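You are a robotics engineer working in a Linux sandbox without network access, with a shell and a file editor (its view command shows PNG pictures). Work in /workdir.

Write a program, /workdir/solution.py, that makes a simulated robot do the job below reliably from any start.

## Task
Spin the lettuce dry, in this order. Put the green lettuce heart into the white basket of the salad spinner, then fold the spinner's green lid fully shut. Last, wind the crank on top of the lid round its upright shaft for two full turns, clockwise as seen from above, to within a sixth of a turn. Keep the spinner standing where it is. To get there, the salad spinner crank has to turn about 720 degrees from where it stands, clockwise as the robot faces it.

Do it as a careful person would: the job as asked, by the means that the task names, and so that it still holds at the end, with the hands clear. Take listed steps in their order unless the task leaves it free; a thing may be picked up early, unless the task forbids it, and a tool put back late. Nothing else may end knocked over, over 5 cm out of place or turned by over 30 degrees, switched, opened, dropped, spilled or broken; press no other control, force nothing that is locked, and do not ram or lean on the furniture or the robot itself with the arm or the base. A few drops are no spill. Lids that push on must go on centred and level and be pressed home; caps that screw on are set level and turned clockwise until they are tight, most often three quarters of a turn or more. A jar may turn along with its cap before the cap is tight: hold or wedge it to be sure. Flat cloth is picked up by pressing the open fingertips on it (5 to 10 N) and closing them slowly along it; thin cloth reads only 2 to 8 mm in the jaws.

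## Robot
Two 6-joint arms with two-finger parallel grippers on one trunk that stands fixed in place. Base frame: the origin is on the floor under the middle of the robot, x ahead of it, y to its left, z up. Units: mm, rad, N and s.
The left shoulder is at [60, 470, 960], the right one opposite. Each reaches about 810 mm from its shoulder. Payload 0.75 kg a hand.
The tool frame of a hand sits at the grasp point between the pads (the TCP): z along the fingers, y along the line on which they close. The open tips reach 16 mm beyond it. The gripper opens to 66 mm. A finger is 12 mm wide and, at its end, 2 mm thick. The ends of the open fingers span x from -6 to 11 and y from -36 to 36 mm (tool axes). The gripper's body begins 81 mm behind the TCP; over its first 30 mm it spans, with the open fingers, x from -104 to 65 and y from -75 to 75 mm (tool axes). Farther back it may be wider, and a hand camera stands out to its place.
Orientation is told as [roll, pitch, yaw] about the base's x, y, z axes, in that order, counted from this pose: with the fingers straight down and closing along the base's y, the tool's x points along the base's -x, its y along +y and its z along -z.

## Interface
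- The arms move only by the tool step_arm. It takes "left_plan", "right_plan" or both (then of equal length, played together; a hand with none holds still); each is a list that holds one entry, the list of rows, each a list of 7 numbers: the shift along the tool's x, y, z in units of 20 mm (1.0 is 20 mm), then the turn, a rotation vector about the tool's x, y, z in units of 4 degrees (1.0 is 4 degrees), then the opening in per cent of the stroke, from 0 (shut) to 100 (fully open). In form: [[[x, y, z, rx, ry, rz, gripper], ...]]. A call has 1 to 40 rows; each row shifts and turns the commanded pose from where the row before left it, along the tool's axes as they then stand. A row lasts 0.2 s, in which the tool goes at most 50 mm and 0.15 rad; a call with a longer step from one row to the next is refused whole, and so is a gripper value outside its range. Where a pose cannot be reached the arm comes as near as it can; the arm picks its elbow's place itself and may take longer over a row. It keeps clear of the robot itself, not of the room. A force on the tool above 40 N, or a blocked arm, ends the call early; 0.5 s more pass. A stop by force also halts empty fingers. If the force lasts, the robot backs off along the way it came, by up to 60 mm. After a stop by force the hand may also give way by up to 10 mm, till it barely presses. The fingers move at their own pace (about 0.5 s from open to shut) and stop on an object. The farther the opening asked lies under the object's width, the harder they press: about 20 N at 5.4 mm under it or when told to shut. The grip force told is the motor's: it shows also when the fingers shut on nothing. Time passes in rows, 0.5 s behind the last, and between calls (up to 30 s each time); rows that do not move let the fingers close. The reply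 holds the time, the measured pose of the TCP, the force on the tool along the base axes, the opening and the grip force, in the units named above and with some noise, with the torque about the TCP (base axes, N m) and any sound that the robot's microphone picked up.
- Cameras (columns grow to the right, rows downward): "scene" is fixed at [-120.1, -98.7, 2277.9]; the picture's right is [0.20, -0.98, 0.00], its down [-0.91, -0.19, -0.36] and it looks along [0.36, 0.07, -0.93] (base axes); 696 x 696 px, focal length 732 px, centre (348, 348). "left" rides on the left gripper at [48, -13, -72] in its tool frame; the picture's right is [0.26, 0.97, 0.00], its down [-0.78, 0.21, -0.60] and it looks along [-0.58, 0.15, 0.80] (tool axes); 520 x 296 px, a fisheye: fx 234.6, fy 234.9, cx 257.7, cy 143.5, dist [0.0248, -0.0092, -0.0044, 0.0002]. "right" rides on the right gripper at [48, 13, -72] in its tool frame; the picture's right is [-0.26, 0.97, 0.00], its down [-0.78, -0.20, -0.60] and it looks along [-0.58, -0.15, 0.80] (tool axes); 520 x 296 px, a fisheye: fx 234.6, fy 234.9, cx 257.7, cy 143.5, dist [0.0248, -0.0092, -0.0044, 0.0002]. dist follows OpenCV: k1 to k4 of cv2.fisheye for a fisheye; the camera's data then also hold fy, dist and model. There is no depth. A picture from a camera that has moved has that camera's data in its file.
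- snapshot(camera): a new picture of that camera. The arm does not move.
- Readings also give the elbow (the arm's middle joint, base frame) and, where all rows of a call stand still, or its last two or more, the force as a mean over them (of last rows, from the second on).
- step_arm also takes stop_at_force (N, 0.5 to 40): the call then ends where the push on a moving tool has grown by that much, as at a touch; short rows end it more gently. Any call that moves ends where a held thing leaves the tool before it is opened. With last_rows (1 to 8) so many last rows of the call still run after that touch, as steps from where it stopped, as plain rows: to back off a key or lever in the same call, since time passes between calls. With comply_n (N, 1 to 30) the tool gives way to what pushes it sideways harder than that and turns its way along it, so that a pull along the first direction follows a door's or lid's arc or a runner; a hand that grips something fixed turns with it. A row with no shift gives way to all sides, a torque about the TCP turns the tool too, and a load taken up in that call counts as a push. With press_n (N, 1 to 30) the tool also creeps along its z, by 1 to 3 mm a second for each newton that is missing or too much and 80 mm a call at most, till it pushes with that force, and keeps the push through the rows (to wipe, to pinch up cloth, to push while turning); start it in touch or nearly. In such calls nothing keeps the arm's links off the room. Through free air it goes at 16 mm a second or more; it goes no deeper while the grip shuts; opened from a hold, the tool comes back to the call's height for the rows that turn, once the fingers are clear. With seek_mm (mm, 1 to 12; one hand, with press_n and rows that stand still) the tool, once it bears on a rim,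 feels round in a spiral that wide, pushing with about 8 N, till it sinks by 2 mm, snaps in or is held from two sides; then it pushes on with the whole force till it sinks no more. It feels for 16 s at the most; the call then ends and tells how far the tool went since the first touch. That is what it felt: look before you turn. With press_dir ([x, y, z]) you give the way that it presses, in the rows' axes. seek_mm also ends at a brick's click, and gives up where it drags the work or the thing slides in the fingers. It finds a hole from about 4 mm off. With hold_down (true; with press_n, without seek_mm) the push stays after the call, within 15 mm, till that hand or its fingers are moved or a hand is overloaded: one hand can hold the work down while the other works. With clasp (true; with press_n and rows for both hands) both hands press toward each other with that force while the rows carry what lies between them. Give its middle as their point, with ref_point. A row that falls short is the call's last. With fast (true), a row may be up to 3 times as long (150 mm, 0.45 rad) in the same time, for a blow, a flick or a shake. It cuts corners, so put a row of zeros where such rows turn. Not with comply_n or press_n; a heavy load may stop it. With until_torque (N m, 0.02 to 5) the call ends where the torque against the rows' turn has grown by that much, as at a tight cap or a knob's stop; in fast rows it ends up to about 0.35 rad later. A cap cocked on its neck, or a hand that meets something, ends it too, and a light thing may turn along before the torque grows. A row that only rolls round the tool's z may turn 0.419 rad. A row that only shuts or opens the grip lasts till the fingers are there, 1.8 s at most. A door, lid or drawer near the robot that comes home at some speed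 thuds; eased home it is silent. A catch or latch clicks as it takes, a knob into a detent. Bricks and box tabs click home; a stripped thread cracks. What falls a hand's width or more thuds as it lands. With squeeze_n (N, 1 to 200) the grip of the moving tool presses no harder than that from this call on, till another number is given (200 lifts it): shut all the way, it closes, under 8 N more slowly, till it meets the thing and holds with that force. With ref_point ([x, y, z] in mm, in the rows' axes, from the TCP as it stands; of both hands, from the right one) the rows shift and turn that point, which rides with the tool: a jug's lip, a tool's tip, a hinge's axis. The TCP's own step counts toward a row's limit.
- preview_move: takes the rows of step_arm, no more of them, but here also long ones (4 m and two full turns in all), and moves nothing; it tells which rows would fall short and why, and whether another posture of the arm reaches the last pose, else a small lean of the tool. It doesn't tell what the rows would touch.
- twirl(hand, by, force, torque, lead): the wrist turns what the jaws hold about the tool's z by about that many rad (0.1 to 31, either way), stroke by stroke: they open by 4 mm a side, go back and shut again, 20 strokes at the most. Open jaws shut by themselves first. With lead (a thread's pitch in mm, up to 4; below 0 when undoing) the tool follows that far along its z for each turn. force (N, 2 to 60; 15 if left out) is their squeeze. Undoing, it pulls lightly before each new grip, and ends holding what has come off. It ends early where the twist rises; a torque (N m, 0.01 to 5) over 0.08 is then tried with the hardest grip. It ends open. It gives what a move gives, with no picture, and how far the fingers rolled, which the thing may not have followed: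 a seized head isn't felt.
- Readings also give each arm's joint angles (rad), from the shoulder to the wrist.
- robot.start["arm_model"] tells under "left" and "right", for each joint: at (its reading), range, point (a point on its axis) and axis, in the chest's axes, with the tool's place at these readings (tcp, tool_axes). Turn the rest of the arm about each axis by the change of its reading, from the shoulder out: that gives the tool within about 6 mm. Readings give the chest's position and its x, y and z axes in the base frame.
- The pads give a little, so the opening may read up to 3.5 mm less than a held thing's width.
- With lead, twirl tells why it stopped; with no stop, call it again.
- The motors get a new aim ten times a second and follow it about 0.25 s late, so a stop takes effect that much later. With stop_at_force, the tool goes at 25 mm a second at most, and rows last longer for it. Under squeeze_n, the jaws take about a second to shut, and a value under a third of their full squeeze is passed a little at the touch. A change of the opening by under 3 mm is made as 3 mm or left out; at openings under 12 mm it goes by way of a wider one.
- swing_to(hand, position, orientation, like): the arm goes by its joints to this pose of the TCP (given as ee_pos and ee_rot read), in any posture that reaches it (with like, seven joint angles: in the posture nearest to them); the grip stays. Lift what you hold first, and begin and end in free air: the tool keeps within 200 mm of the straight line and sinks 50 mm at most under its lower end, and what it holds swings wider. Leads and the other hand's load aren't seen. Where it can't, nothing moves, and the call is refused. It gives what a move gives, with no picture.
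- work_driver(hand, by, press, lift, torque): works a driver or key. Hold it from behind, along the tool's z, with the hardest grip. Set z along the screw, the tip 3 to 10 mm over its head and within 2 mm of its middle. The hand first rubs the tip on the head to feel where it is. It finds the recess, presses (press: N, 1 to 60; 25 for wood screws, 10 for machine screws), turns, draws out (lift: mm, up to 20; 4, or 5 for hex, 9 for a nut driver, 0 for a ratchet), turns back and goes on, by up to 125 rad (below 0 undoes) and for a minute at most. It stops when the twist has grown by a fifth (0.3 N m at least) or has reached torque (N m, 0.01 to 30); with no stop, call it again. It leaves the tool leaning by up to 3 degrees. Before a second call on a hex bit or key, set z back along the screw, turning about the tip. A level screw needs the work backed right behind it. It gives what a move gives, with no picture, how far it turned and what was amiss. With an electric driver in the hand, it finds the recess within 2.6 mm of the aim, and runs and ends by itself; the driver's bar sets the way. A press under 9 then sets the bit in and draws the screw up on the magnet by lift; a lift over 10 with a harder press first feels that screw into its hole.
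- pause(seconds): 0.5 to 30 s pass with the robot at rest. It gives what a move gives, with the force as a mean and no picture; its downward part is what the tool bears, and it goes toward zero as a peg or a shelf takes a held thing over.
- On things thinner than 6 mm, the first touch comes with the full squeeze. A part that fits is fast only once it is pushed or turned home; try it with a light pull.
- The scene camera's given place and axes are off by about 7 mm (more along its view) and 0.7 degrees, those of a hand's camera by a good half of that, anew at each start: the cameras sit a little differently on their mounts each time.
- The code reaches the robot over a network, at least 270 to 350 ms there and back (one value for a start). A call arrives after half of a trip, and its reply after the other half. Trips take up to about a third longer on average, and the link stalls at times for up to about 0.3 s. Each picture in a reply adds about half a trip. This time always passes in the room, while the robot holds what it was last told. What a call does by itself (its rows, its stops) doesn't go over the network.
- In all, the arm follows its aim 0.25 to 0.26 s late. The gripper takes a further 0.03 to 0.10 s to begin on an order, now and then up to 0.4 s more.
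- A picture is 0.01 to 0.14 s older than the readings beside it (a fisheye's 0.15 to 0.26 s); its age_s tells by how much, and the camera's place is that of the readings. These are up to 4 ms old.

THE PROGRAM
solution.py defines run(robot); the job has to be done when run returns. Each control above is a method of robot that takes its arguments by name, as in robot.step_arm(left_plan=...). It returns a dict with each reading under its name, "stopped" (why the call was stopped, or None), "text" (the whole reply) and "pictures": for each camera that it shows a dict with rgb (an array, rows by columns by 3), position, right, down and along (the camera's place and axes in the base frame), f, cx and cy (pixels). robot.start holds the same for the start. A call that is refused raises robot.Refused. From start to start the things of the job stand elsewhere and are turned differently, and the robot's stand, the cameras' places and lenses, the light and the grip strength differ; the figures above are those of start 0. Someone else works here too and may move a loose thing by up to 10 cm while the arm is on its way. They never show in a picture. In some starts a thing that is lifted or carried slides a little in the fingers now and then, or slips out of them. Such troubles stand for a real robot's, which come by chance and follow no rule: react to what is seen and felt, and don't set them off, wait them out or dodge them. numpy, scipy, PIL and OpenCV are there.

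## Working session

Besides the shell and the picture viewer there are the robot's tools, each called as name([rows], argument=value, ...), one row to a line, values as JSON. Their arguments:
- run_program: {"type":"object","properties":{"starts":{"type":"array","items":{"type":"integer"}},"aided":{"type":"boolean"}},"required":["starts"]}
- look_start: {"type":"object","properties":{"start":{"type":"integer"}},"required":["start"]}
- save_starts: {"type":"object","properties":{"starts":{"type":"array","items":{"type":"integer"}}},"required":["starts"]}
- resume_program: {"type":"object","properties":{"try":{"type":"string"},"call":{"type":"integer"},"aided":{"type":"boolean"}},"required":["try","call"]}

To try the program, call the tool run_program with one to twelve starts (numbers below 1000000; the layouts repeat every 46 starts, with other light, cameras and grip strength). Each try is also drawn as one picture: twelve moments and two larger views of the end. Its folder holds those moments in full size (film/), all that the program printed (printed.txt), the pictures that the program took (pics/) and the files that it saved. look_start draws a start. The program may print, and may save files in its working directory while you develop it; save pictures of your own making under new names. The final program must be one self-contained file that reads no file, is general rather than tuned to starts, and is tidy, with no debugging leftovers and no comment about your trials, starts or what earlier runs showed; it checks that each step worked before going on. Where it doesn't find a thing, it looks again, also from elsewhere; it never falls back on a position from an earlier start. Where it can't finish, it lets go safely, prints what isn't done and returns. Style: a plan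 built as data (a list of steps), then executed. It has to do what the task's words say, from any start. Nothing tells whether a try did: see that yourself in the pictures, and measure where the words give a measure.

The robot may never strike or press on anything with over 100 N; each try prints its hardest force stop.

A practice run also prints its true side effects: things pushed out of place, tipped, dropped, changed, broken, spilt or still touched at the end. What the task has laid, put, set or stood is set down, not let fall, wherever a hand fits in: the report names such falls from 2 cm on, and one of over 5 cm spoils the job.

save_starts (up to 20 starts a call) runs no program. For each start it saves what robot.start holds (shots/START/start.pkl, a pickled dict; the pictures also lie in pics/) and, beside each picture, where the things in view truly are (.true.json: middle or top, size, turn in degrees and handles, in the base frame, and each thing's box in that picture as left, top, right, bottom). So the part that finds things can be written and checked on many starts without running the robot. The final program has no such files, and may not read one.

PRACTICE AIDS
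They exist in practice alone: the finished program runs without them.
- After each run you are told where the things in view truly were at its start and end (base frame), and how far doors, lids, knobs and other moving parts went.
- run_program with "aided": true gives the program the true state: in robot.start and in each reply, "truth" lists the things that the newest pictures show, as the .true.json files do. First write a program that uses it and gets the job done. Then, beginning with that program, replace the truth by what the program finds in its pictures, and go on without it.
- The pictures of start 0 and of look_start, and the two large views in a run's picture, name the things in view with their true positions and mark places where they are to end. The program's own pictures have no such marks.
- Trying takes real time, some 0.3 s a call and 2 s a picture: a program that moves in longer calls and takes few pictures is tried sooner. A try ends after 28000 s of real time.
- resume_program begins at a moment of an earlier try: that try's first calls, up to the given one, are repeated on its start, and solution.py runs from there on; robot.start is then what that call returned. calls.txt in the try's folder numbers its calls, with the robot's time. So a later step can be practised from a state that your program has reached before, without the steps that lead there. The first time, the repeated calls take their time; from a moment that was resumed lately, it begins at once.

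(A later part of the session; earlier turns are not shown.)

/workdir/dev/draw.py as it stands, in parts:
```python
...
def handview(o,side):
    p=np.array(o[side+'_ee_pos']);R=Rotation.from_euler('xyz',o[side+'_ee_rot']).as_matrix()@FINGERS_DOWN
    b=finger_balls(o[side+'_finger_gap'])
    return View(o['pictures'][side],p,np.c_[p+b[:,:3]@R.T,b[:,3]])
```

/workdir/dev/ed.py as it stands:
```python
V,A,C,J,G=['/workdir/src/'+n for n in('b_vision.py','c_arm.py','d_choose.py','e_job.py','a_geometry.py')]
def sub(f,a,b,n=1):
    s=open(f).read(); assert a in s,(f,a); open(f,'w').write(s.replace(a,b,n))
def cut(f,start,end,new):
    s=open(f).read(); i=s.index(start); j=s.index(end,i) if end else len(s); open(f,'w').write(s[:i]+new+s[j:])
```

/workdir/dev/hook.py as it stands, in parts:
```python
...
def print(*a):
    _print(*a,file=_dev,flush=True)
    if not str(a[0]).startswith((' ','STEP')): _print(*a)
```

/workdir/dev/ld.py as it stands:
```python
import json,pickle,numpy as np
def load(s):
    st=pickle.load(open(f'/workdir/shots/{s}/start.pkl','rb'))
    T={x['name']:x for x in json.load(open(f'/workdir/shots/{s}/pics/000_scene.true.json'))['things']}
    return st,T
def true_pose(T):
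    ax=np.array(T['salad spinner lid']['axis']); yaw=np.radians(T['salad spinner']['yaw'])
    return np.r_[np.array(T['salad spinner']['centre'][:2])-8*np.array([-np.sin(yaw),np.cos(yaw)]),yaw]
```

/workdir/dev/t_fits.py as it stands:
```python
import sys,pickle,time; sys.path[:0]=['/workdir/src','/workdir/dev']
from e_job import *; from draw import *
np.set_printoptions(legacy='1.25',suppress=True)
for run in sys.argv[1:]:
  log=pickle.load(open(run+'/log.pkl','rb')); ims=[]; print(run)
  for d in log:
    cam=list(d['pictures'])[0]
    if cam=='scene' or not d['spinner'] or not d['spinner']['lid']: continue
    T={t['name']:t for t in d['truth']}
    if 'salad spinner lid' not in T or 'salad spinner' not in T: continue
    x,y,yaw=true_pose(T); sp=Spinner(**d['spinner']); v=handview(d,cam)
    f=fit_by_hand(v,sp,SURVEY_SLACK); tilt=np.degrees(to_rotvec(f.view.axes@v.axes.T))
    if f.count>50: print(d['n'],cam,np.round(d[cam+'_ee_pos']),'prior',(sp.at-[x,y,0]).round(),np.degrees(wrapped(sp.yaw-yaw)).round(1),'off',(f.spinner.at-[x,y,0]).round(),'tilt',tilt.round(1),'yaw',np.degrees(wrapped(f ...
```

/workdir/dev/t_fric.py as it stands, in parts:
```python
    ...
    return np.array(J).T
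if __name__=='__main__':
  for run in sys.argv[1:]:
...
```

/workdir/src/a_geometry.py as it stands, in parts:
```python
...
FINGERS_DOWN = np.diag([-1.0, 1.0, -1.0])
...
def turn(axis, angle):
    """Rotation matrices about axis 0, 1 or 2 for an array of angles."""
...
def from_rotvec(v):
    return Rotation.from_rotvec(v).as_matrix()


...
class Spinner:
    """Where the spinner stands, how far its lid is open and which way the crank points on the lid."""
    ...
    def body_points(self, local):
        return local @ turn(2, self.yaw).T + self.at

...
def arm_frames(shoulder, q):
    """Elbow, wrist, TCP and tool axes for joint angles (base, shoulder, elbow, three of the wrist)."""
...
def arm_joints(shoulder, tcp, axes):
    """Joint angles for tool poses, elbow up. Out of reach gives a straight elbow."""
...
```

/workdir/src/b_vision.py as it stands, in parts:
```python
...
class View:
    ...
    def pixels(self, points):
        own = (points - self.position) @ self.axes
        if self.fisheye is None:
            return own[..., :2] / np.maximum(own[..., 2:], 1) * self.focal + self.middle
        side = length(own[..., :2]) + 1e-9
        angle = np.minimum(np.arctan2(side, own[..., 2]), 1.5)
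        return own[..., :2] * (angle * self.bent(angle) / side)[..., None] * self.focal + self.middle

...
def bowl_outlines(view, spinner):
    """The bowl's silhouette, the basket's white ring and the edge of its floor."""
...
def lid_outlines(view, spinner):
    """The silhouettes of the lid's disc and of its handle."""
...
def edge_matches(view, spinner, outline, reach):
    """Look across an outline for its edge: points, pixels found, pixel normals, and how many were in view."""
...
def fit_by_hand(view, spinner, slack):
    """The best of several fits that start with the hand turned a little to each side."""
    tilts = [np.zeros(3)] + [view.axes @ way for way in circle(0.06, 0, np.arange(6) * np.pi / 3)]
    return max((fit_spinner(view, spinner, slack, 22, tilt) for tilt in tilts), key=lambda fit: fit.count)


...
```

View /workdir/runs/009_start4/film.png

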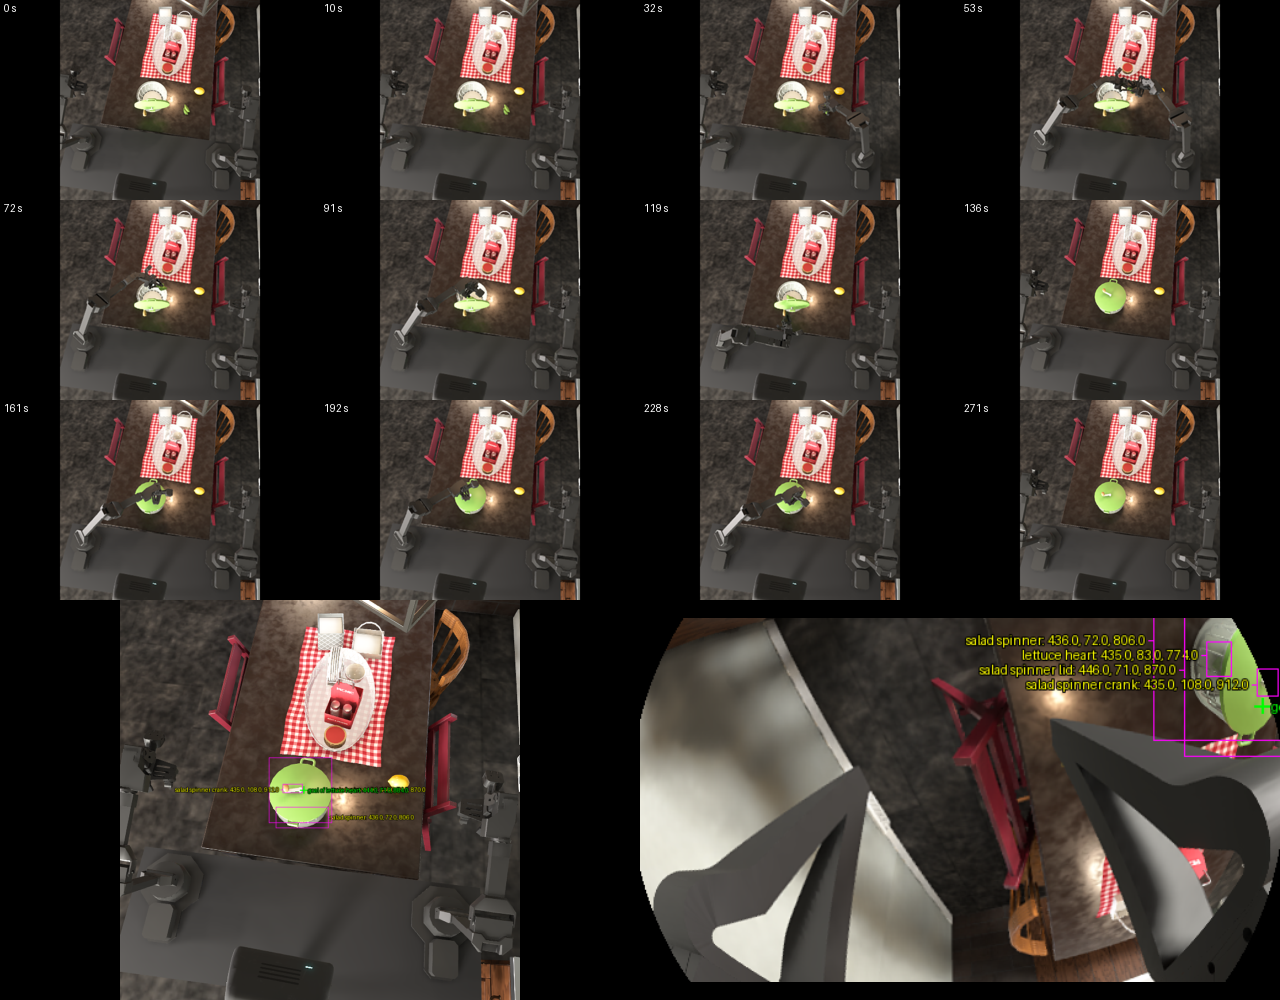

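View /tmp/log.png

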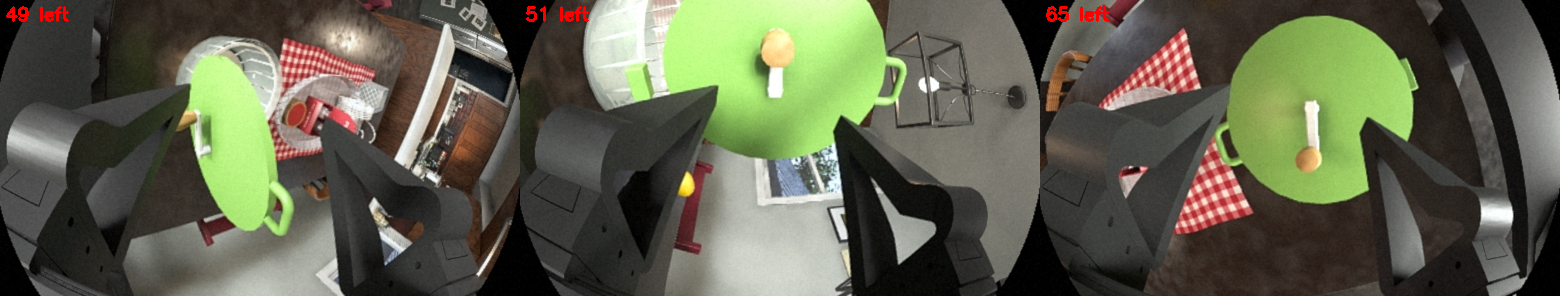

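```bash
cd /workdir && cat dev/calib.py | head -50; cat dev/t_tilt.py; python3 dev/t_fits.py runs/009_start4 runs/009_start8 runs/009_start2; python3 - <<'E'
import pickle
l=pickle.load(open('/workdir/runs/009_start4/log.pkl','rb'))
print(l[3].keys())
E
```

```text
from draw import *; import b_vision as V, a_geometry as G, copy
data=[]
for s in range(0,36,2):
    st,T=load(s); v=View(st['pictures']['scene']); sp,_=fit_spinner(v,search_spinner(v,LID_OPEN),10); data.append((v,sp))
st,T=load(0);tp=true_pose(T)
for side,o,_,_ in pickle.load(open('/workdir/runs/004_start0/log.pkl','rb')):
    v=handview(o,side); sp,sh=fit_spinner(v,Spinner(np.r_[tp[:2],0],tp[2])); data.append((v,sp))
def cost():
    c=0
    for v,sp in data:
        w=copy.copy(v); s2,_=fit_spinner(w,sp,4)
        for o in lid_outlines(w,s2)+bowl_outlines(w,s2):
            if len(o.points):
                p,f,n,_=edge_matches(w,s2,o,4); m=np.sum((w.pixels(p)-f)*n,-1); c-=np.sum(np.exp(-m**2/2))/len(o.points)*(.5 if len(o.points)<30 else 1)
    return c
def setp(n,x): setattr(V,n,x); setattr(G,n,x)
best=cost(); print(best)
for it in range(2):
  for n in 'LID_R LID_UNDER LID_TOP BAR_Y BAR_Z BAR_HALF RING_R RING_Z FLOOR_R FLOOR_Z BOWL_R BOWL_FOOT_R BOWL_TOP'.split():
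    for d in(1,-1):
        moved=False
        while True:
            x=getattr(G,n); setp(n,x+d); c=cost()
            if c<best-.03: best=c; moved=True
            else: setp(n,x); break
        if moved: break
    print(n,getattr(G,n),round(best,2),end='; ',flush=True)
import sys; sys.path[:0]=['/workdir/src','/workdir/dev']
from d_choose import *; from ld import *
class Rb: pass
for s in range(36):
    st,T=load(s); x,y,yaw=true_pose(T); sp=Spinner(np.array([x,y,0]),yaw,0.0); rb=Rb(); rb.start=st
    out=[]
    for arm in (Arm(rb,'left'),Arm(rb,'right')):
        k=sp.lid_points(circle(50,44,np.arange(24)*np.pi/12)); b=bearing(arm,sp.at)
        res=[]
        for need in (0.1,0.3):
            for tilt in range(0,70,2):
                ax=leaning(b,np.radians(tilt),b); q=arm.joints(Pose(k,ax[None].repeat(24,0)))
                if joint_slack(q).min()>need: break
            res.append(tilt)
        out+=[arm.side,res]
    print(s,round(x),round(y),round(np.degrees(yaw)),*out)
runs/009_start4
4 left [ 282.  217. 1163.] prior [-5. 15. -0.] 0.3 off [ 4. -4. -1.] tilt [ 1.5 -2.6  1.7] yaw 0.2 0.66 0.66 132
7 right [ 298. -144. 1133.] prior [ 4. -4. -1.] 0.2 off [-2. -8.  3.] tilt [ 1.9  1.3 -3.2] yaw 0.7 0.9 0.71 143
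39 left [468.  64. 943.] prior [ 4. -4. -1.] 0.2 off [-3. -8. -8.] tilt [ 1.7 -1.5  0.7] yaw 0.1 0.45 0.87 67
47 left [460.  90. 962.] prior [-1. -6. -8.] 0.2 off [ 2.  3. -8.] tilt [ 2.8 -1.1  0.1] yaw 0.2 0.1 0.93 97
49 left [ 234.  151. 1154.] prior [-1. -6. -8.] 0.2 off [  2.   1. -10.] tilt [ 0.4 -2.8  0.6] yaw -0.1 0.87 0.84 129
51 left [191.  67. 979.] prior [  3.   0. -10.] -0.1 off [ 20.  18. -14.] tilt [-2.2  0.6  0.6] yaw -0.6 0.77 0.5 65
runs/009_start8
4 left [ 174.   95. 1097.] prior [ 9. -2.  0.] -0.0 off [-18.   1.   0.] tilt [ 4.6 -1.4 -1.6] yaw 0.4 0.85 0.81 175
7 right [ 247. -241. 1161.] prior [-18.   1.   0.] 0.4 off [ 0. -3.  0.] tilt [0.  0.4 2.2] yaw 0.4 0.79 0.8 100
45 left [339.   9. 954.] prior [-13.  -4.   1.] 0.4 off [ -7. -12.   8.] tilt [ 4.   0.6 -0. ] yaw 0.4 0.0 0.85 71
47 left [ 115.  -20. 1095.] prior [-13.  -4.   1.] 0.4 off [-27.  -3.   2.] tilt [ 4.  -1.9 -1.6] yaw 0.7 0.9 0.81 185
49 left [ 292.  -76. 1180.] prior [-27.  -3.   1.] 0.7 off [-18.  -0.  15.] tilt [ 4.4 -2.3 -2.1] yaw 1.1 0.83 0.83 151
runs/009_start2
4 right [ 301. -223. 1112.] prior [-2. 15.  0.] 0.5 off [  2. -10.  -1.] tilt [3.2 0.1 1.6] yaw 0.5 0.96 0.97 218
19 right [ 392. -106.  922.] prior [  2. -10.  -1.] 0.5 off [ 3. -4.  1.] tilt [3.2 0.7 0.3] yaw 0.4 0.2 0.73 55
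27 right [ 412. -127.  963.] prior [ 3. -8.  1.] 0.5 off [-1. -4. -2.] tilt [4.1 0.1 0.6] yaw 0.4 0.35 0.9 98
29 right [ 226.  -46. 1106.] prior [ 3. -8.  1.] 0.5 off [  8. -17.   5.] tilt [1.  1.7 0.4] yaw 0.5 0.84 0.78 172
31 right [ 444.  -46. 1189.] prior [  8. -17.   5.] 0.5 off [ 0. -3. -5.] tilt [ 2.9 -0.4  1.2] yaw 0.4 0.82 0.94 164
dict_keys(['stopped', 'time_s', 'left_ee_pos', 'left_ee_rot', 'left_ft_force', 'left_torque', 'left_finger_gap', 'left_finger_force', 'left_joint angles', 'left_elbow', 'right_ee_pos', 'right_ee_rot', 'right_ft_force', 'right_torque', 'right_finger_gap', 'right_finger_force', 'right_joint angles', 'right_elbow', "right joints allow a turn about the tool's z of", 'chest position', 'chest axes', 'truth', 'pictures', 'n', 'spinner'])
```

```bash
cd /workdir && cat > dev/t_joint.py <<'E'
import sys,pickle,os; sys.path[:0]=['/workdir/src','/workdir/dev']
from e_job import *; from draw import *
from scipy.optimize import least_squares
np.set_printoptions(legacy='1.25',suppress=True,linewidth=170)
def collect(run):
    f=run+'/matches.pkl'
    if os.path.exists(f): return pickle.load(open(f,'rb'))
    out=[]
    for d in pickle.load(open(run+'/log.pkl','rb')):
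        cam=list(d['pictures'])[0]
        if cam=='scene' or not d.get('spinner') or not d.get('truth'): continue
        T={t['name']:t for t in d['truth']}
        if 'salad spinner lid' not in T or 'salad spinner' not in T or T['salad spinner']['tilt']>1: continue
        now=T['salad spinner lid']['now']
        if 2<now<94: continue
        x,y,yaw=true_pose(T); sp=Spinner(np.array([x,y,0]),yaw,np.radians(now)); v=handview(d,cam)
        f_=fit_by_hand(v,replace(sp,at=d['spinner']['at']),np.r_[25,25,10,1e-3,.07,.07,.07])
        if f_.count<40: continue
        os_=[o for o in lid_outlines(f_.view,f_.spinner)+bowl_outlines(f_.view,f_.spinner) if len(o.points)]
        m=[edge_matches(f_.view,f_.spinner,o,3) for o in os_]
        p,found,nor=(np.concatenate([k[i] for k in m]) for i in range(3))
        ok=np.abs(np.sum((f_.view.pixels(p)-found)*nor,-1))<1.5
        p=sp.body_points((p-f_.spinner.at)@turn(2,f_.spinner.yaw))
        R=Rotation.from_euler('xyz',d[cam+'_ee_rot']).as_matrix()@FINGERS_DOWN
        v.green=v.wood=v.white=None
        out.append(dict(n=d['n'],cam=cam,v=v,R=R,p=p[ok],found=found[ok],nor=nor[ok],lid=now,off=f_.spinner.at-sp.at,q=np.array(d[cam+'_joint angles'])[[0,1,3,4,5,6]]))
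    pickle.dump(out,open(run+'/matches.pkl','wb')); return out
SH={'left':np.array([60,470,960.]),'right':np.array([60,-470,960.])}
def torques(q):
    def U(q):
        e,w,t,a=arm_frames(np.zeros(3),q); return (0.8*e[2]/2+1.0*(e[2]+w[2])/2+1.0*(w[2]+t[2])/2)*9.81e-3
    return np.array([(U(q+1e-4*e)-U(q))/1e-4 for e in np.eye(6)])
def moved(o,dq,mount):
    q=o['q']; _,_,t0,a0=arm_frames(SH[o['cam']],q); _,_,t1,a1=arm_frames(SH[o['cam']],q+dq)
    D=a1@a0.T; v=copy.copy(o['v']); v.position=t1+D@(v.position-t0)+a1@mount[:3]; v.axes=from_rotvec(a1@mount[3:])@D@v.axes
    return v,t1-t0
def res(o,dq,mount):
    v,_=moved(o,dq,mount); return np.sum((v.pixels(o['p'])-o['found'])*o['nor'],-1)
if __name__=='__main__':
  for run in sys.argv[1:]:
    obs=collect(run)
    for cam in SH:
        O=[o for o in obs if o['cam']==cam]
        if len(O)<4: continue
        for o in O: o['tau']=torques(o['q'])
        for name,ks in(('off',0),('off+sag',1)):
            def F(x): return np.r_[np.concatenate([res(o,x[:6]-ks*x[12:18]*o['tau'],x[6:12])/np.sqrt(len(o['p']))*3 for o in O]),x[:6]/.04,x[6:9]/3,x[9:12]/.007,x[12:]/.02]
            s=least_squares(F,np.zeros(18),x_scale=np.r_[[.04]*6,[3]*3,[.007]*3,[.02]*6]); x=s.x
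            print(run,cam,name,len(O),'dq',np.degrees(x[:6]).round(1),'mount',x[6:9].round(1),np.degrees(x[9:12]).round(1),'k',np.degrees(x[12:]).round(2))
            print('    rms',[round(np.sqrt(np.mean(res(o,x[:6]-ks*x[12:18]*o['tau'],x[6:12])**2)),1) for o in O])
E
python3 dev/t_joint.py runs/009_start4 runs/009_start8 runs/009_start2 runs/008_start0
```

```text
runs/009_start4 left off 19 dq [ 1.  -1.6  1.5  1.   0.6 -1. ] mount [ 1.3  1.5 -3. ] [ 0.3 -0.3  1.3] k [0. 0. 0. 0. 0. 0.]
    rms [6.5, 5.0, 3.6, 6.2, 6.6, 4.9, 2.2, 5.3, 4.9, 3.6, 4.5, 4.1, 5.6, 2.2, 5.2, 4.0, 3.7, 3.8, 2.6]
runs/009_start4 left off+sag 19 dq [ 0.7 -1.4 -1.2  0.7  0.3 -0.8] mount [ 1.9  2.9 -4.9] [ 0.6 -0.4  0.7] k [ 0.   -0.07  0.6  -1.47 -2.54  0.  ]
    rms [4.7, 3.0, 4.3, 5.2, 4.1, 3.8, 2.9, 5.3, 4.6, 4.8, 3.1, 3.5, 4.5, 1.1, 4.8, 4.3, 5.1, 2.4, 3.6]
runs/009_start8 left off 13 dq [ 2.5  1.9 -1.6  0.5 -0.2  0.7] mount [-0.6 -7.5 -3.1] [-1.  -0.7  1.5] k [0. 0. 0. 0. 0. 0.]
    rms [6.6, 6.5, 9.6, 11.4, 2.5, 5.0, 9.0, 4.9, 8.1, 2.8, 3.2, 7.7, 4.2]
runs/009_start8 left off+sag 13 dq [ 2.8  4.8  6.1  0.1 -0.3  1.1] mount [ 1.1 -7.4 -2.3] [-1.3 -1.3  1.8] k [ 0.   -0.51 -1.64 -2.34  1.64  0.  ]
    rms [5.8, 5.0, 8.4, 10.7, 5.9, 4.1, 8.2, 4.2, 6.3, 3.6, 3.2, 8.8, 4.2]
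runs/009_start2 right off 18 dq [-0.6  0.1  0.4  2.7 -1.3 -1.7] mount [-1.2 -0.1  1.1] [-0.4 -0.   0.1] k [0. 0. 0. 0. 0. 0.]
    rms [2.1, 2.3, 1.3, 1.7, 0.7, 1.2, 0.9, 1.4, 3.0, 1.7, 0.9, 1.3, 1.1, 1.3, 2.0, 2.4, 0.8, 0.8]
runs/009_start2 right off+sag 18 dq [-0.6 -2.1 -1.3  2.7 -1.5 -1.7] mount [-2.1 -0.1  2.8] [-0.4  0.3  0.1] k [0.   0.21 0.49 0.45 0.01 0.  ]
    rms [1.0, 1.9, 1.3, 1.8, 0.6, 1.1, 0.6, 1.3, 1.3, 1.1, 0.9, 2.0, 0.9, 1.2, 1.1, 1.0, 0.9, 0.7]
runs/008_start0 left off 15 dq [-0.1 -0.9  1.6 -0.9 -1.7  0.8] mount [-2.5  1.6  1.6] [ 0.2 -0.  -3.7] k [0. 0. 0. 0. 0. 0.]
    rms [2.1, 9.8, 6.9, 2.6, 4.7, 3.7, 3.0, 5.5, 0.6, 5.3, 2.4, 3.0, 3.3, 1.1, 1.1]
runs/008_start0 left off+sag 15 dq [  0.3  -7.4 -12.2  -0.5  -1.6   0.6] mount [-0.8  1.2  0.7] [ 0.1  0.  -3.2] k [-0.    0.85  3.3   0.12  0.8   0.  ]
    rms [4.0, 6.8, 4.6, 2.3, 3.1, 3.0, 2.9, 4.2, 1.7, 4.2, 2.7, 3.6, 3.1, 1.6, 1.8]
```

```bash
cd /workdir && cat > dev/t_joint2.py <<'E'
from t_joint import *
for run in sys.argv[1:]:
    obs=collect(run)
    for cam in SH:
        O=[o for o in obs if o['cam']==cam]
        if len(O)<4: continue
        def F(x): return np.r_[np.concatenate([res(o,x[:6]+x[12+6*i:18+6*i],x[6:12])/np.sqrt(len(o['p']))*5 for i,o in enumerate(O)]),x[:6]/.04,x[6:9]/3,x[9:12]/.007,x[12:]/.015]
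        n=6*len(O); x=least_squares(F,np.zeros(12+n),x_scale=np.r_[[.04]*6,[3]*3,[.007]*3,[.02]*n]).x
        print(run,cam,'dq',np.degrees(x[:6]).round(1),'mount',x[6:9].round(1),np.degrees(x[9:12]).round(1))
        for i,o in enumerate(O):
            d=x[:6]+x[12+6*i:18+6*i]
            print(o['n'],round(o['lid']),len(o['p']),'q',np.degrees(o['q']).round(),'tau',torques(o['q'])[3:5].round(1),'d',np.degrees(d).round(1),'tcp',moved(o,d,x[6:12])[1].round(),round(np.sqrt(np.mean(res(o,d,x[6:12])**2)),1))
E
python3 dev/t_joint2.py runs/009_start4 runs/009_start8 runs/008_start0
```

```text
runs/009_start4 left dq [ 0.3 -3.   0.2 -0.3 -0.2  0.2] mount [-2.   0.4 -4.8] [-0.3 -0.4  0. ]
4 95 135 q [ 48. -11.  83.   1.  94. -25.] tau [ 0.  -0.2] d [ 1.5 -2.8 -0.  -0.7 -0.4  0.2] tcp [-9. -3. 14.] 0.8
24 95 40 q [ 30.  32.  79.  76.  56. -11.] tau [0.7 0.2] d [ 0.3 -3.4 -0.1  1.5 -0.4  1. ] tcp [-4.  1. 36.] 0.4
39 95 68 q [ 42.  44.  45.   8.  84. -77.] tau [ 0.1 -0.1] d [ 1.1 -2.7  0.1 -0.3 -0.1  0.3] tcp [-8.  5. 25.] 0.6
47 95 96 q [36. 45. 43. 22. 95. 60.] tau [0.4 0. ] d [ 0.  -3.8  0.5  1.   0.6  0.5] tcp [-8. -2. 32.] 0.6
49 95 134 q [ 80.   1.  78. -36. 103. -17.] tau [-0.5 -0. ] d [ 1.3 -1.5 -0.1 -2.9  0.7  0.1] tcp [-0. -6. 13.] 0.7
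51 95 69 q [ 99.  34. 100. -82. 105.  30.] tau [-0.7  0.7] d [-0.4 -2.7  2.4  1.   0.1 -1.1] tcp [  4. -15.   7.] 0.8
65 0 86 q [34. 21. 69. 31. 74. 79.] tau [ 0.5 -0.2] d [ 0.3 -3.3 -0.2  0.5 -0.9  0.6] tcp [-6. -0. 30.] 0.3
67 0 55 q [ 42.  39.  44.   0.  97. 112.] tau [0. 0.] d [-0.4 -2.7  0.6 -0.2 -0.6  0. ] tcp [ 0. -6. 20.] 0.4
77 0 46 q [ 51.  48.  44.  -0.  83. -34.] tau [-0.  -0.1] d [ 0.1 -3.7 -0.2 -0.7  0.4  0.3] tcp [ 1. -2. 36.] 0.6
85 0 41 q [  49.   34.   54.   -0.   96. -137.] tau [-0.   0.1] d [ 0.3 -3.   0.2 -0.7 -0.3 -0.6] tcp [-2. -3. 23.] 0.2
87 0 77 q [51. 33. 57.  0. 92. 42.] tau [0. 0.] d [-0.1 -2.8  0.1 -0.5  0.1  0.4] tcp [-1. -5. 22.] 0.5
95 0 51 q [ 41.  47.  46.   0.  88. -70.] tau [0. 0.] d [-0.1 -3.4 -0.  -0.2 -0.4  0.2] tcp [ 2. -1. 31.] 0.5
97 0 40 q [  43.   48.   44.    0.   79. -117.] tau [ 0.  -0.2] d [ 0.1 -3.2 -0.4 -0.9 -0.6  0.4] tcp [ 3.  0. 34.] 0.5
103 0 50 q [  47.   45.   32.   -0.   90. -162.] tau [-0.  -0.2] d [ 0.6 -3.   0.1 -0.4 -0.2 -0.2] tcp [-7. -0. 29.] 0.3
105 0 62 q [45. 44. 38.  0. 88. 14.] tau [ 0.  -0.2] d [ 0.2 -2.9  0.4 -0.3 -0.4  0.6] tcp [-3. -2. 25.] 0.6
111 0 46 q [ 50.  49.  44.  -0.  80. -28.] tau [-0.  -0.1] d [ 0.3 -3.5 -0.  -0.8  0.1  0.5] tcp [-0. -1. 34.] 0.6
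121 0 43 q [  46.   34.   55.   -0.   94. -164.] tau [-0.   0.1] d [-0.  -2.9  0.3 -0.5 -0.5 -0.6] tcp [-0. -3. 22.] 0.2
123 0 78 q [49. 30. 60. -0. 90. 16.] tau [-0.  0.] d [ 0.1 -3.1  0.3 -0.4  0.   0.4] tcp [-3. -4. 23.] 0.6
135 0 55 q [ 43.  37.  48.  -0.  97. -29.] tau [-0.  0.] d [-0.  -3.1 -0.1 -0.3 -0.5  0.4] tcp [-1. -3. 26.] 0.3
runs/009_start8 left dq [ 0.4 -1.2 -6.4  0.3  3.5 -0.6] mount [-2.9 -0.8 -5.6] [-0.6  0.2  3.3]
4 95 181 q [ 84.   1.  84. -21.  89.   3.] tau [-0.4 -0.1] d [-0.1 -2.7 -4.9 -1.5  2.6 -2.9] tcp [ 5. -6. 43.] 0.7
45 95 70 q [ 54.  34.  62.  14.  78. 113.] tau [ 0.2 -0.1] d [ 0.6 -1.1 -6.3  1.6  3.9  1.1] tcp [-5. 12. 45.] 0.5
47 95 187 q [ 92.  21.  58. -20.  91.  48.] tau [-0.3 -0.2] d [ 0.3 -0.1 -6.4 -2.7  3.  -3. ] tcp [ 6.  1. 39.] 0.6
49 95 154 q [63. 19. 56. 13. 56. 61.] tau [ 0.2 -0.7] d [-0.1 -0.  -7.7 -1.6  2.1 -1.4] tcp [ 4. -4. 53.] 0.9
63 0 96 q [  70.   24.   45.  -23.   99. -127.] tau [-0.4 -0.2] d [ 2.3 -1.3 -6.4  1.2  3.8 -1.1] tcp [-24.  -1.  39.] 0.8
65 0 58 q [65. 34. 50. -1. 96. 66.] tau [-0.  0.] d [ 1.1 -0.9 -6.7  0.7  3.9 -0.1] tcp [-10.   7.  42.] 0.4
71 0 58 q [61. 31. 75. -0. 76. 14.] tau [-0.  0.] d [-3.  -1.2 -5.6  1.4  3.5 -2.5] tcp [23.  2. 38.] 0.6
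81 0 47 q [  56.   46.   28.   -1.   97. -127.] tau [-0.  -0.1] d [ 0.6 -0.8 -6.2  0.7  3.2  0.5] tcp [-8.  3. 40.] 0.7
83 0 61 q [55. 45. 31. -0. 97. 64.] tau [-0.  -0.1] d [ 1.5 -1.5 -7.7 -0.   3.8  0.8] tcp [-13.   6.  54.] 0.9
102 0 56 q [  60.   30.   59.   -1.   94. -163.] tau [-0.  0.] d [ 0.9 -2.2 -6.2  1.1  3.9  0.7] tcp [-9.  6. 49.] 0.8
104 0 59 q [61. 31. 56. -1. 93. 17.] tau [-0.  0.] d [-1.  -0.9 -6.5  0.7  3.4 -1.1] tcp [ 8.  2. 41.] 0.5
115 0 44 q [  56.   46.   42.   -1.   84. -124.] tau [-0.  -0.1] d [-0.7 -1.6 -6.6  1.8  4.5 -0.5] tcp [ 1.  2. 51.] 1.1
121 0 41 q [  60.   43.   31.   -1.   93. -164.] tau [-0.  -0.2] d [ 2.5 -2.1 -6.9  0.3  4.1  1.2] tcp [-25.   5.  56.] 0.7
runs/008_start0 left dq [ 1.9 -3.7  5.4  1.3 -1.1 -0.2] mount [ 2.4  1.4 -0.4] [-0.1 -0.3 -2.2]
34 95 201 q [ 86.  21.  62. -24.  91.  68.] tau [-0.4 -0.1] d [ 3.4 -1.9  4.1  1.7 -1.2  1.4] tcp [-31.  -5. -10.] 0.5
36 95 159 q [34. 27. 47. 47. 72. 61.] tau [ 0.7 -0.5] d [ 0.5 -3.   6.2  2.6  1.7  1.1] tcp [-26.  -4. -11.] 0.7
48 0 88 q [  57.    8.   78.  -14.   72. -146.] tau [-0.2 -0.3] d [ 2.2 -4.1  5.8  1.9 -0.6  0. ] tcp [-30.  -8.  -9.] 0.6
50 0 55 q [ 57.  28.  61.  -1.  91. 100.] tau [-0.  0.] d [ 2.3 -4.4  5.4  1.5 -1.1 -0.2] tcp [-31.  -6.   5.] 0.5
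55 0 53 q [58. 28. 78. -1. 75. 74.] tau [-0.  0.] d [ 3.4 -4.1  5.6  1.5 -1.3 -0.4] tcp [-37.  -5.   3.] 0.5
57 0 51 q [56. 24. 86. -0. 72. 34.] tau [-0.  0.] d [ 3.1 -4.3  5.3  0.4 -1.8  0.1] tcp [-30.  -6.   3.] 0.6
63 0 56 q [ 47.  28.  76.  -1.  77. -88.] tau [-0.  0.] d [ 1.3 -3.9  5.1  0.7 -1.6 -0.8] tcp [-22.  -6.   3.] 0.8
71 0 90 q [  61.   14.   67.  -17.   82. -146.] tau [-0.3 -0.3] d [ 2.  -4.3  6.2  2.3 -0.9 -0.1] tcp [-30.  -9.  -8.] 0.7
73 0 42 q [48. 32. 54. -0. 94. 63.] tau [-0.  0.] d [ 1.1 -3.9  6.1  1.1 -1.8 -1. ] tcp [-22.  -6.  -0.] 0.4
96 0 90 q [36. 20. 72. 33. 88. 50.] tau [0.5 0. ] d [ 1.4 -3.7  6.3  1.6 -0.5 -1.2] tcp [-31.  -6.  -4.] 0.5
98 0 48 q [55. 19. 77.  0. 85. 26.] tau [0. 0.] d [ 2.1 -4.1  5.1  0.7 -1.5 -0.6] tcp [-25.  -7.   1.] 0.4
108 0 47 q [ 48.  26.  81.   0.  74. -62.] tau [0. 0.] d [ 1.5 -3.1  4.7  0.2 -1.9 -0.4] tcp [-20.  -5.  -1.] 0.7
110 0 52 q [ 47.  31.  72.  -0.  78. -93.] tau [-0.  0.] d [ 1.1 -4.1  5.3  0.7 -1.7 -0.8] tcp [-21.  -6.   4.] 0.6
118 0 89 q [  67.   17.   72.  -33.   89. -118.] tau [-0.5 -0. ] d [ 1.4 -3.8  5.   1.2 -1.7  0.1] tcp [-18.  -8.  -4.] 0.6
138 0 88 q [  69.   16.   72.  -33.   90. -132.] tau [-0.5 -0. ] d [ 1.8 -3.7  5.   1.3 -1.5  0.1] tcp [-20.  -8.  -4.] 0.6
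```

```bash
cd /workdir && python3 - <<'E'
import sys; sys.path.insert(0,'dev')
from ed import *
f='dev/t_joint.py'
sub(f,"if os.path.exists(f): return pickle.load(open(f,'rb'))","if os.path.exists(f): return fix(pickle.load(open(f,'rb')))")
sub(f,"'wb')); return out","'wb')); return fix(out)\ndef fix(O):\n    for o in O: o['qr']=o['q']; o['q']=arm_joints(SH[o['cam']],o['v'].tcp,o['R'])\n    return O")
E
python3 dev/t_joint.py runs/009_start4 runs/009_start8 runs/009_start2 runs/008_start0; python3 dev/t_joint2.py runs/009_start4 runs/009_start8
```

```text
runs/009_start4 left off 19 dq [-1.   0.5 -0.5  2.8  0.  -0.3] mount [ 4.1 -0.7 -9. ] [ 0.1  0.5 -0. ] k [0. 0. 0. 0. 0. 0.]
    rms [1.5, 0.9, 2.6, 1.7, 1.1, 2.6, 1.4, 1.2, 1.3, 1.5, 0.9, 0.9, 1.1, 1.5, 1.3, 1.3, 1.3, 0.9, 1.2]
runs/009_start4 left off+sag 19 dq [-1.1  0.7  0.1  2.9  0.2 -0.4] mount [ 4.5 -1.  -8.2] [ 0.   0.4 -0. ] k [ 0.   -0.01 -0.2   0.21  0.45  0.  ]
    rms [1.6, 0.7, 2.6, 1.7, 1.1, 2.7, 1.2, 1.1, 1.2, 1.3, 0.8, 0.9, 1.1, 1.5, 1.2, 1.3, 1.1, 0.8, 1.3]
runs/009_start8 left off 13 dq [ 0.2  1.5 -2.1  2.3  3.7  3. ] mount [-6.9  3.2  5.5] [0.2 0.1 0. ] k [0. 0. 0. 0. 0. 0.]
    rms [1.2, 1.5, 2.3, 0.9, 1.2, 1.2, 1.5, 1.5, 1.2, 1.5, 0.7, 1.9, 1.3]
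runs/009_start8 left off+sag 13 dq [ 0.3  2.3 -3.   2.2  3.7  3.1] mount [-6.4  3.   4.2] [ 0.2 -0.1  0. ] k [ 0.   -0.06  0.16 -0.76 -0.27  0.  ]
    rms [0.9, 1.5, 2.1, 0.9, 1.2, 1.1, 1.6, 1.5, 1.3, 1.5, 0.7, 1.6, 1.5]
runs/009_start2 right off 18 dq [-0.5  0.2  0.2  3.  -1.3 -1.4] mount [-1.  -0.3 -0. ] [-0.4 -0.1 -0.1] k [0. 0. 0. 0. 0. 0.]
    rms [1.9, 2.2, 1.5, 1.7, 1.0, 0.8, 1.0, 1.5, 2.8, 1.7, 0.9, 1.0, 0.8, 1.4, 2.1, 2.3, 0.7, 0.9]
runs/009_start2 right off+sag 18 dq [-0.4 -2.2 -1.   2.9 -1.4 -1.3] mount [-2.2 -0.4  1.7] [-0.4  0.3 -0.1] k [-0.    0.22  0.36  0.76 -0.12  0.  ]
    rms [1.1, 1.8, 1.5, 1.8, 0.7, 0.9, 0.7, 1.2, 1.2, 1.0, 0.8, 1.8, 0.8, 1.1, 1.1, 0.8, 0.8, 0.6]
runs/008_start0 left off 15 dq [ 0.2  0.1 -0.2 -0.6  0.1 -4.6] mount [-3.3  2.7  6.3] [-0.1  0.2 -0.1] k [0. 0. 0. 0. 0. 0.]
    rms [0.8, 0.7, 1.2, 0.7, 1.0, 1.5, 1.2, 1.0, 1.3, 0.8, 0.9, 1.2, 1.1, 1.2, 1.2]
runs/008_start0 left off+sag 15 dq [ 0.2  1.  -2.2 -0.6 -0.  -4.6] mount [-3.   2.4  4.4] [-0.2  0.1 -0.1] k [-0.   -0.07  0.49 -0.42 -0.63  0.  ]
    rms [0.7, 1.1, 0.9, 0.6, 1.0, 1.4, 1.2, 0.8, 1.3, 0.8, 0.8, 1.2, 1.1, 1.0, 1.1]
runs/009_start4 left dq [-1.3 -0.3 -0.   3.1 -0.1 -0.6] mount [ 1.8 -0.8 -4.4] [-0.   0.4 -0. ]
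4 95 135 q [-48.   0.  72.  -1.  94.  25.] tau [-0.  -0.2] d [-1.9 -0.6  0.6  3.5 -0.5 -1.9] tcp [-0.  1.  1.] 0.7
24 95 40 q [-30.  44.  67. -76.  56.  11.] tau [-0.7  0.2] d [-1.3 -0.6  0.2  3.9 -0.2 -0.7] tcp [-12.  -5.  -6.] 0.5
39 95 68 q [-42.  55.  34.  -8.  84.  77.] tau [-0.1 -0.1] d [-0.6 -0.6 -0.1  2.7  0.4 -0.8] tcp [1. 3. 5.] 0.6
47 95 96 q [-36.  56.  31. -22.  95. -60.] tau [-0.4  0. ] d [-1.4 -0.7 -0.1  3.2  0.2 -1.4] tcp [-3. -1.  3.] 0.5
49 95 134 q [-80.  12.  67.  36. 103.  17.] tau [ 0.5 -0. ] d [-1.3  0.2 -0.6  3.   0.4 -1. ] tcp [ 0. -2.  7.] 0.7
51 95 69 q [-99.  46.  89.  82. 104. -30.] tau [0.7 0.7] d [-1.9 -1.6 -1.2  0.6 -0.4  2.4] tcp [-14. -10.  15.] 1.1
65 0 86 q [-34.  32.  58. -31.  74. -79.] tau [-0.5 -0.2] d [-1.5 -0.2  0.1  3.6 -0.4 -0.3] tcp [-3. -1. -4.] 0.4
67 0 55 q [ -42.   51.   33.   -0.   97. -112.] tau [-0.  0.] d [-1.6 -0.2 -0.1  3.  -0.4 -0.8] tcp [-1. -4.  3.] 0.4
77 0 46 q [-51.  59.  33.   0.  83.  34.] tau [ 0.  -0.1] d [-0.9 -0.4  0.1  3.1  0.3 -0.2] tcp [0. 2. 3.] 0.6
85 0 41 q [-49.  45.  42.  -0.  96. 137.] tau [0. 0.] d [-1.   0.1 -0.1  3.1 -0.6 -0.6] tcp [ 3. -1.  0.] 0.2
87 0 77 q [-51.  44.  45.   0.  91. -42.] tau [0. 0.] d [-1.3 -0.2 -0.1  3.  -0.1 -0.4] tcp [-0. -1.  3.] 0.5
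95 0 51 q [-41.  58.  35.  -0.  88.  70.] tau [-0.  0.] d [-1.1 -0.4  0.1  3.3  0.1 -1. ] tcp [0. 1. 4.] 0.5
97 0 40 q [-43.  59.  33.  -0.  79. 117.] tau [-0.  -0.2] d [-0.9 -0.5  0.2  3.  -0.1 -0.2] tcp [0. 0. 4.] 0.5
103 0 50 q [-47.  57.  21.   0.  90. 162.] tau [ 0.  -0.2] d [-1.  -0.1 -0.   3.1 -0.3 -0.5] tcp [ 1. -1.  1.] 0.3
105 0 62 q [-45.  55.  26.  -0.  88. -14.] tau [-0.  -0.2] d [-1.5 -0.2  0.3  3.6 -0.  -0.8] tcp [-2. -1.  0.] 0.6
111 0 46 q [-50.  60.  32.   0.  80.  28.] tau [ 0.  -0.1] d [-1.1 -0.4  0.3  3.3  0.3 -0.7] tcp [-1.  1.  3.] 0.6
121 0 43 q [-46.  45.  44.   0.  95. 164.] tau [0.  0.1] d [-1.2  0.1 -0.1  3.  -0.6 -0.6] tcp [ 2. -2.  0.] 0.2
123 0 78 q [-49.  41.  49.   0.  90. -16.] tau [0. 0.] d [-1.3 -0.2 -0.   3.2 -0.1 -0.9] tcp [-0. -1.  2.] 0.6
135 0 55 q [-42.  48.  36.   0.  97.  29.] tau [0. 0.] d [-1.4 -0.3  0.2  3.4 -0.  -0.3] tcp [-1. -1.  2.] 0.3
runs/009_start8 left dq [ 0.6  2.4 -2.8  1.8  3.8  3.5] mount [-5.   3.4  1.3] [0.2 0.  0.1]
4 95 181 q [-84.  13.  73.  22.  89.  -3.] tau [ 0.4 -0.1] d [ 0.9  2.5 -2.6  2.1  3.4  4. ] tcp [13.  1. -1.] 0.7
45 95 70 q [ -54.   45.   51.  -14.   78. -113.] tau [-0.2 -0.1] d [ 0.6  2.3 -3.   1.6  4.3  3.3] tcp [ 7.  9. -7.] 0.5
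47 95 187 q [-92.  32.  47.  20.  91. -48.] tau [ 0.3 -0.2] d [ 1.8  2.  -2.5  1.6  3.2  5. ] tcp [21.  3. -3.] 0.6
49 95 154 q [-63.  30.  44. -13.  56. -62.] tau [-0.2 -0.7] d [ 0.5  2.6 -3.3  1.4  4.1  3.9] tcp [  8.   1. -13.] 0.6
63 0 96 q [-70.  35.  34.  23.  99. 127.] tau [ 0.4 -0.2] d [ 0.7  2.8 -2.8  1.9  3.8  3.2] tcp [10.  6. -9.] 0.7
65 0 58 q [-66.  46.  39.   1.  96. -66.] tau [0. 0.] d [ 0.8  2.5 -3.1  1.9  3.8  3.1] tcp [12.  8. -7.] 0.4
71 0 58 q [-61.  42.  64.   0.  76. -14.] tau [0. 0.] d [ 0.5  2.3 -2.9  1.9  4.   4. ] tcp [ 8.  7. -4.] 0.5
81 0 47 q [-56.  57.  17.   1.  97. 127.] tau [ 0.  -0.1] d [ 0.6  2.5 -2.6  1.3  3.6  3.1] tcp [  6.  10. -13.] 0.8
83 0 61 q [-55.  56.  19.   0.  97. -64.] tau [ 0.  -0.1] d [ 0.2  2.2 -3.1  2.   3.7  3.8] tcp [ 4.  9. -6.] 0.6
102 0 56 q [-60.  41.  47.   0.  94. 163.] tau [0. 0.] d [ 0.8  2.3 -2.7  1.8  4.1  2.3] tcp [ 9. 10. -5.] 0.7
104 0 59 q [-61.  42.  45.   1.  93. -17.] tau [0. 0.] d [ 0.7  2.4 -2.8  1.8  3.8  3.9] tcp [ 9.  8. -6.] 0.4
115 0 44 q [-56.  57.  31.   1.  84. 124.] tau [ 0.  -0.1] d [ 0.   2.3 -3.1  2.2  4.5  4.1] tcp [ 3. 10. -7.] 0.7
121 0 41 q [-60.  55.  20.   1.  93. 163.] tau [ 0.  -0.2] d [ 0.2  2.6 -2.7  2.4  3.9  2.4] tcp [  6.  10. -13.] 0.7
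```

```bash
cd /workdir && cp -r src /tmp/src_v1 && cp solution.py /tmp/solution_v1.py && cat > dev/t_ekf.py <<'E'
from t_joint import *
# linear-ish EKF on stored matches: prediction error of next view, in mm at TCP relative to the batch estimate
def run_ekf(O,walk,white,sig,mount_sig):
    P=np.diag(np.r_[15,15,2,.02,[.02]*3,[.045]*3,mount_sig,[.007]*3]**2); x=np.zeros(16); out=[]; lid=95
    for o in O:
        if o['lid']<50: break
        P=P+np.diag(np.r_[[0]*4,[walk]*6,[0]*6]**2)
        c=o['p'].mean(0)
        def r(x,t=np.zeros(6)):
            oo=dict(o); oo['p']=(o['p']-C)@turn(2,x[3]).T+C+x[:3]; return res(oo,x[4:10]+t,x[10:])
        Pa=np.zeros((22,22)); Pa[:16,:16]=P; Pa[16:,16:]=np.eye(6)*max(white,1e-5)**2
        y=np.r_[x,np.zeros(6)]; y0=y.copy(); pre=np.sqrt(np.mean(r(x)**2)); s=np.sqrt(np.diag(Pa))*1e-3
        for _ in range(5):
            m=r(y[:16],y[16:]); Jm=np.stack([(r((y+s[i]*e)[:16],(y+s[i]*e)[16:])-m)/s[i] for i,e in enumerate(np.eye(22))],-1)
            H=Jm.T@Jm/sig**2+np.linalg.inv(Pa); y=y-np.linalg.solve(H,Jm.T@m/sig**2+np.linalg.solve(Pa,y-y0))
        def rel(x,t=np.zeros(6)): return (o['v'].tcp+moved(o,x[4:10]+t,x[10:])[1]-x[:3]-C)@turn(2,x[3])
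        out.append((o['n'],round(pre,1),(rel(y[:16],y[16:])-rel(x)).round(0),round((y-y0)@np.linalg.solve(Pa,y-y0))))
        x=y[:16]; P=np.linalg.inv(H)[:16,:16]
    return out,x,P
for run in sys.argv[1:]:
    obs=collect(run)
    for cam in SH:
        O=[o for o in obs if o['cam']==cam]
        if len(O)<4: continue
        C=O[0]['p'].mean(0)*[1,1,0]
        for walk,white,sig in((0,.005,2),(.003,0,2),(.003,0,4)):
            out,x,P=run_ekf(O,walk,white,sig,[4,4,5])
            print(run,cam,walk,white,sig,'sp',x[:3].round(),'dq',np.degrees(x[4:10]).round(1),'m',x[10:13].round(1),'sd',np.degrees(np.sqrt(np.diag(P))[4:10]).round(1),np.sqrt(np.diag(P))[10:13].round(1)); print('    ',*out)
E
python3 dev/t_ekf.py runs/009_start4 runs/009_start8 runs/009_start2; python3 - <<'E'
import sys; sys.path.insert(0,'/workdir/dev')
from ld import *
print({tuple(load(s)[1]['salad spinner']['foot_top_z']) for s in range(36)})
E
```

```text
runs/009_start4 left 0 0.005 2 sp [ 9.  6. -0.] dq [ 0.  -0.7  0.8  2.6 -1.1  0.2] m [ 4.9  1.4 -6.7] sd [0.7 0.4 0.5 0.2 0.4 0.5] [1.6 1.2 1.6]
     (4, 7.1, array([-3.,  5.,  2.]), 2) (24, 2.1, array([-2., -2.,  0.]), 1) (39, 4.3, array([3., 0., 4.]), 3) (47, 3.2, array([-1., -3.,  1.]), 2) (49, 2.1, array([-1., -2., -0.]), 1) (51, 5.4, array([-8.,  0., -2.]), 31)
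runs/009_start4 left 0.003 0 2 sp [9. 4. 0.] dq [-0.5 -0.7  0.5  2.5 -0.8 -0.1] m [ 4.1  0.8 -6.3] sd [0.7 0.3 0.4 0.2 0.3 0.5] [1.1 0.9 1.4]
     (4, 7.1, array([-3.,  5.,  2.]), 2) (24, 2.2, array([-1., -2., -0.]), 1) (39, 4.2, array([ 3., -1.,  3.]), 5) (47, 3.2, array([-0., -3., -1.]), 3) (49, 1.2, array([-0., -2., -0.]), 2) (51, 4.7, array([-7.,  1., -3.]), 39)
runs/009_start4 left 0.003 0 4 sp [9. 3. 0.] dq [-0.3 -0.3  0.2  2.8 -0.7 -0.3] m [ 4.1  0.1 -6.5] sd [0.8 0.4 0.5 0.2 0.4 0.5] [1.4 1.2 1.8]
     (4, 7.1, array([-3.,  5.,  2.]), 2) (24, 2.3, array([-2., -2.,  0.]), 0) (39, 4.2, array([ 2., -1.,  3.]), 3) (47, 3.3, array([ 0., -3., -1.]), 2) (49, 0.9, array([ 0., -1., -1.]), 0) (51, 4.2, array([-4.,  1., -3.]), 10)
runs/009_start8 left 0 0.005 2 sp [-12.   6.  -1.] dq [-0.1 -0.   0.4  1.5  3.1  3.1] m [-5.5  3.   3.5] sd [0.8 0.6 0.8 0.4 0.6 0.7] [1.9 1.5 2.7]
     (4, 9.8, array([18.,  1., -2.]), 4) (45, 7.6, array([-4.,  4., -3.]), 2) (47, 1.8, array([4., 1., 2.]), 5) (49, 3.2, array([-3., -1.,  1.]), 2)
runs/009_start8 left 0.003 0 2 sp [-11.   6.  -1.] dq [-0.2 -0.1  0.4  1.7  3.4  2.9] m [-7.1  3.1  6. ] sd [0.7 0.5 0.7 0.3 0.5 0.5] [1.4 1.1 2. ]
     (4, 9.8, array([18.,  1., -2.]), 4) (45, 7.4, array([-4.,  3., -3.]), 2) (47, 1.8, array([3., 1., 3.]), 8) (49, 4.4, array([-6., -1.,  1.]), 5)
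runs/009_start8 left 0.003 0 4 sp [-11.   6.  -0.] dq [-0.2 -0.1  0.4  1.7  3.1  2.9] m [-6.4  3.4  5.2] sd [0.7 0.5 0.8 0.4 0.6 0.6] [1.8 1.3 2.4]
     (4, 9.8, array([17.,  2., -3.]), 4) (45, 7.2, array([-4.,  3., -1.]), 2) (47, 1.8, array([2., 1., 3.]), 4) (49, 4.5, array([-5., -1.,  2.]), 3)
runs/009_start2 right 0 0.005 2 sp [8. 1. 1.] dq [-0.4  0.7 -0.8  2.3 -1.6 -1.4] m [-4.2 -0.2 -2.1] sd [0.8 0.5 0.8 0.3 0.6 0.6] [2.1 1.5 2.6]
     (4, 11.5, array([-3., 11.,  3.]), 2) (19, 3.9, array([ 1., -5.,  2.]), 1) (27, 1.9, array([ 2., -1.,  1.]), 1) (29, 1.8, array([-3.,  7., -5.]), 12) (31, 1.4, array([-1.,  0.,  1.]), 3)
runs/009_start2 right 0.003 0 2 sp [ 7. -0.  1.] dq [-0.6  0.7 -1.   2.7 -1.2 -1.9] m [-3.4 -0.4 -0.5] sd [0.7 0.4 0.7 0.3 0.4 0.5] [1.4 1.  1.7]
     (4, 11.5, array([-3., 11.,  3.]), 2) (19, 4.1, array([ 0., -4.,  2.]), 2) (27, 1.6, array([ 2., -1., -1.]), 1) (29, 2.1, array([-3.,  6., -4.]), 17) (31, 1.9, array([-0.,  0.,  2.]), 6)
runs/009_start2 right 0.003 0 4 sp [5. 1. 0.] dq [-0.5  0.4 -0.5  2.8 -1.3 -1.8] m [-2.5  0.1 -0.3] sd [0.8 0.5 0.8 0.3 0.5 0.6] [1.8 1.3 2.1]
     (4, 11.5, array([-3., 12.,  4.]), 1) (19, 4.7, array([ 0., -5.,  0.]), 1) (27, 1.7, array([ 2., -1., -0.]), 1) (29, 2.0, array([-2.,  3., -2.]), 5) (31, 1.4, array([-0.,  0.,  1.]), 2)
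{(750.0, 862.0)}
```

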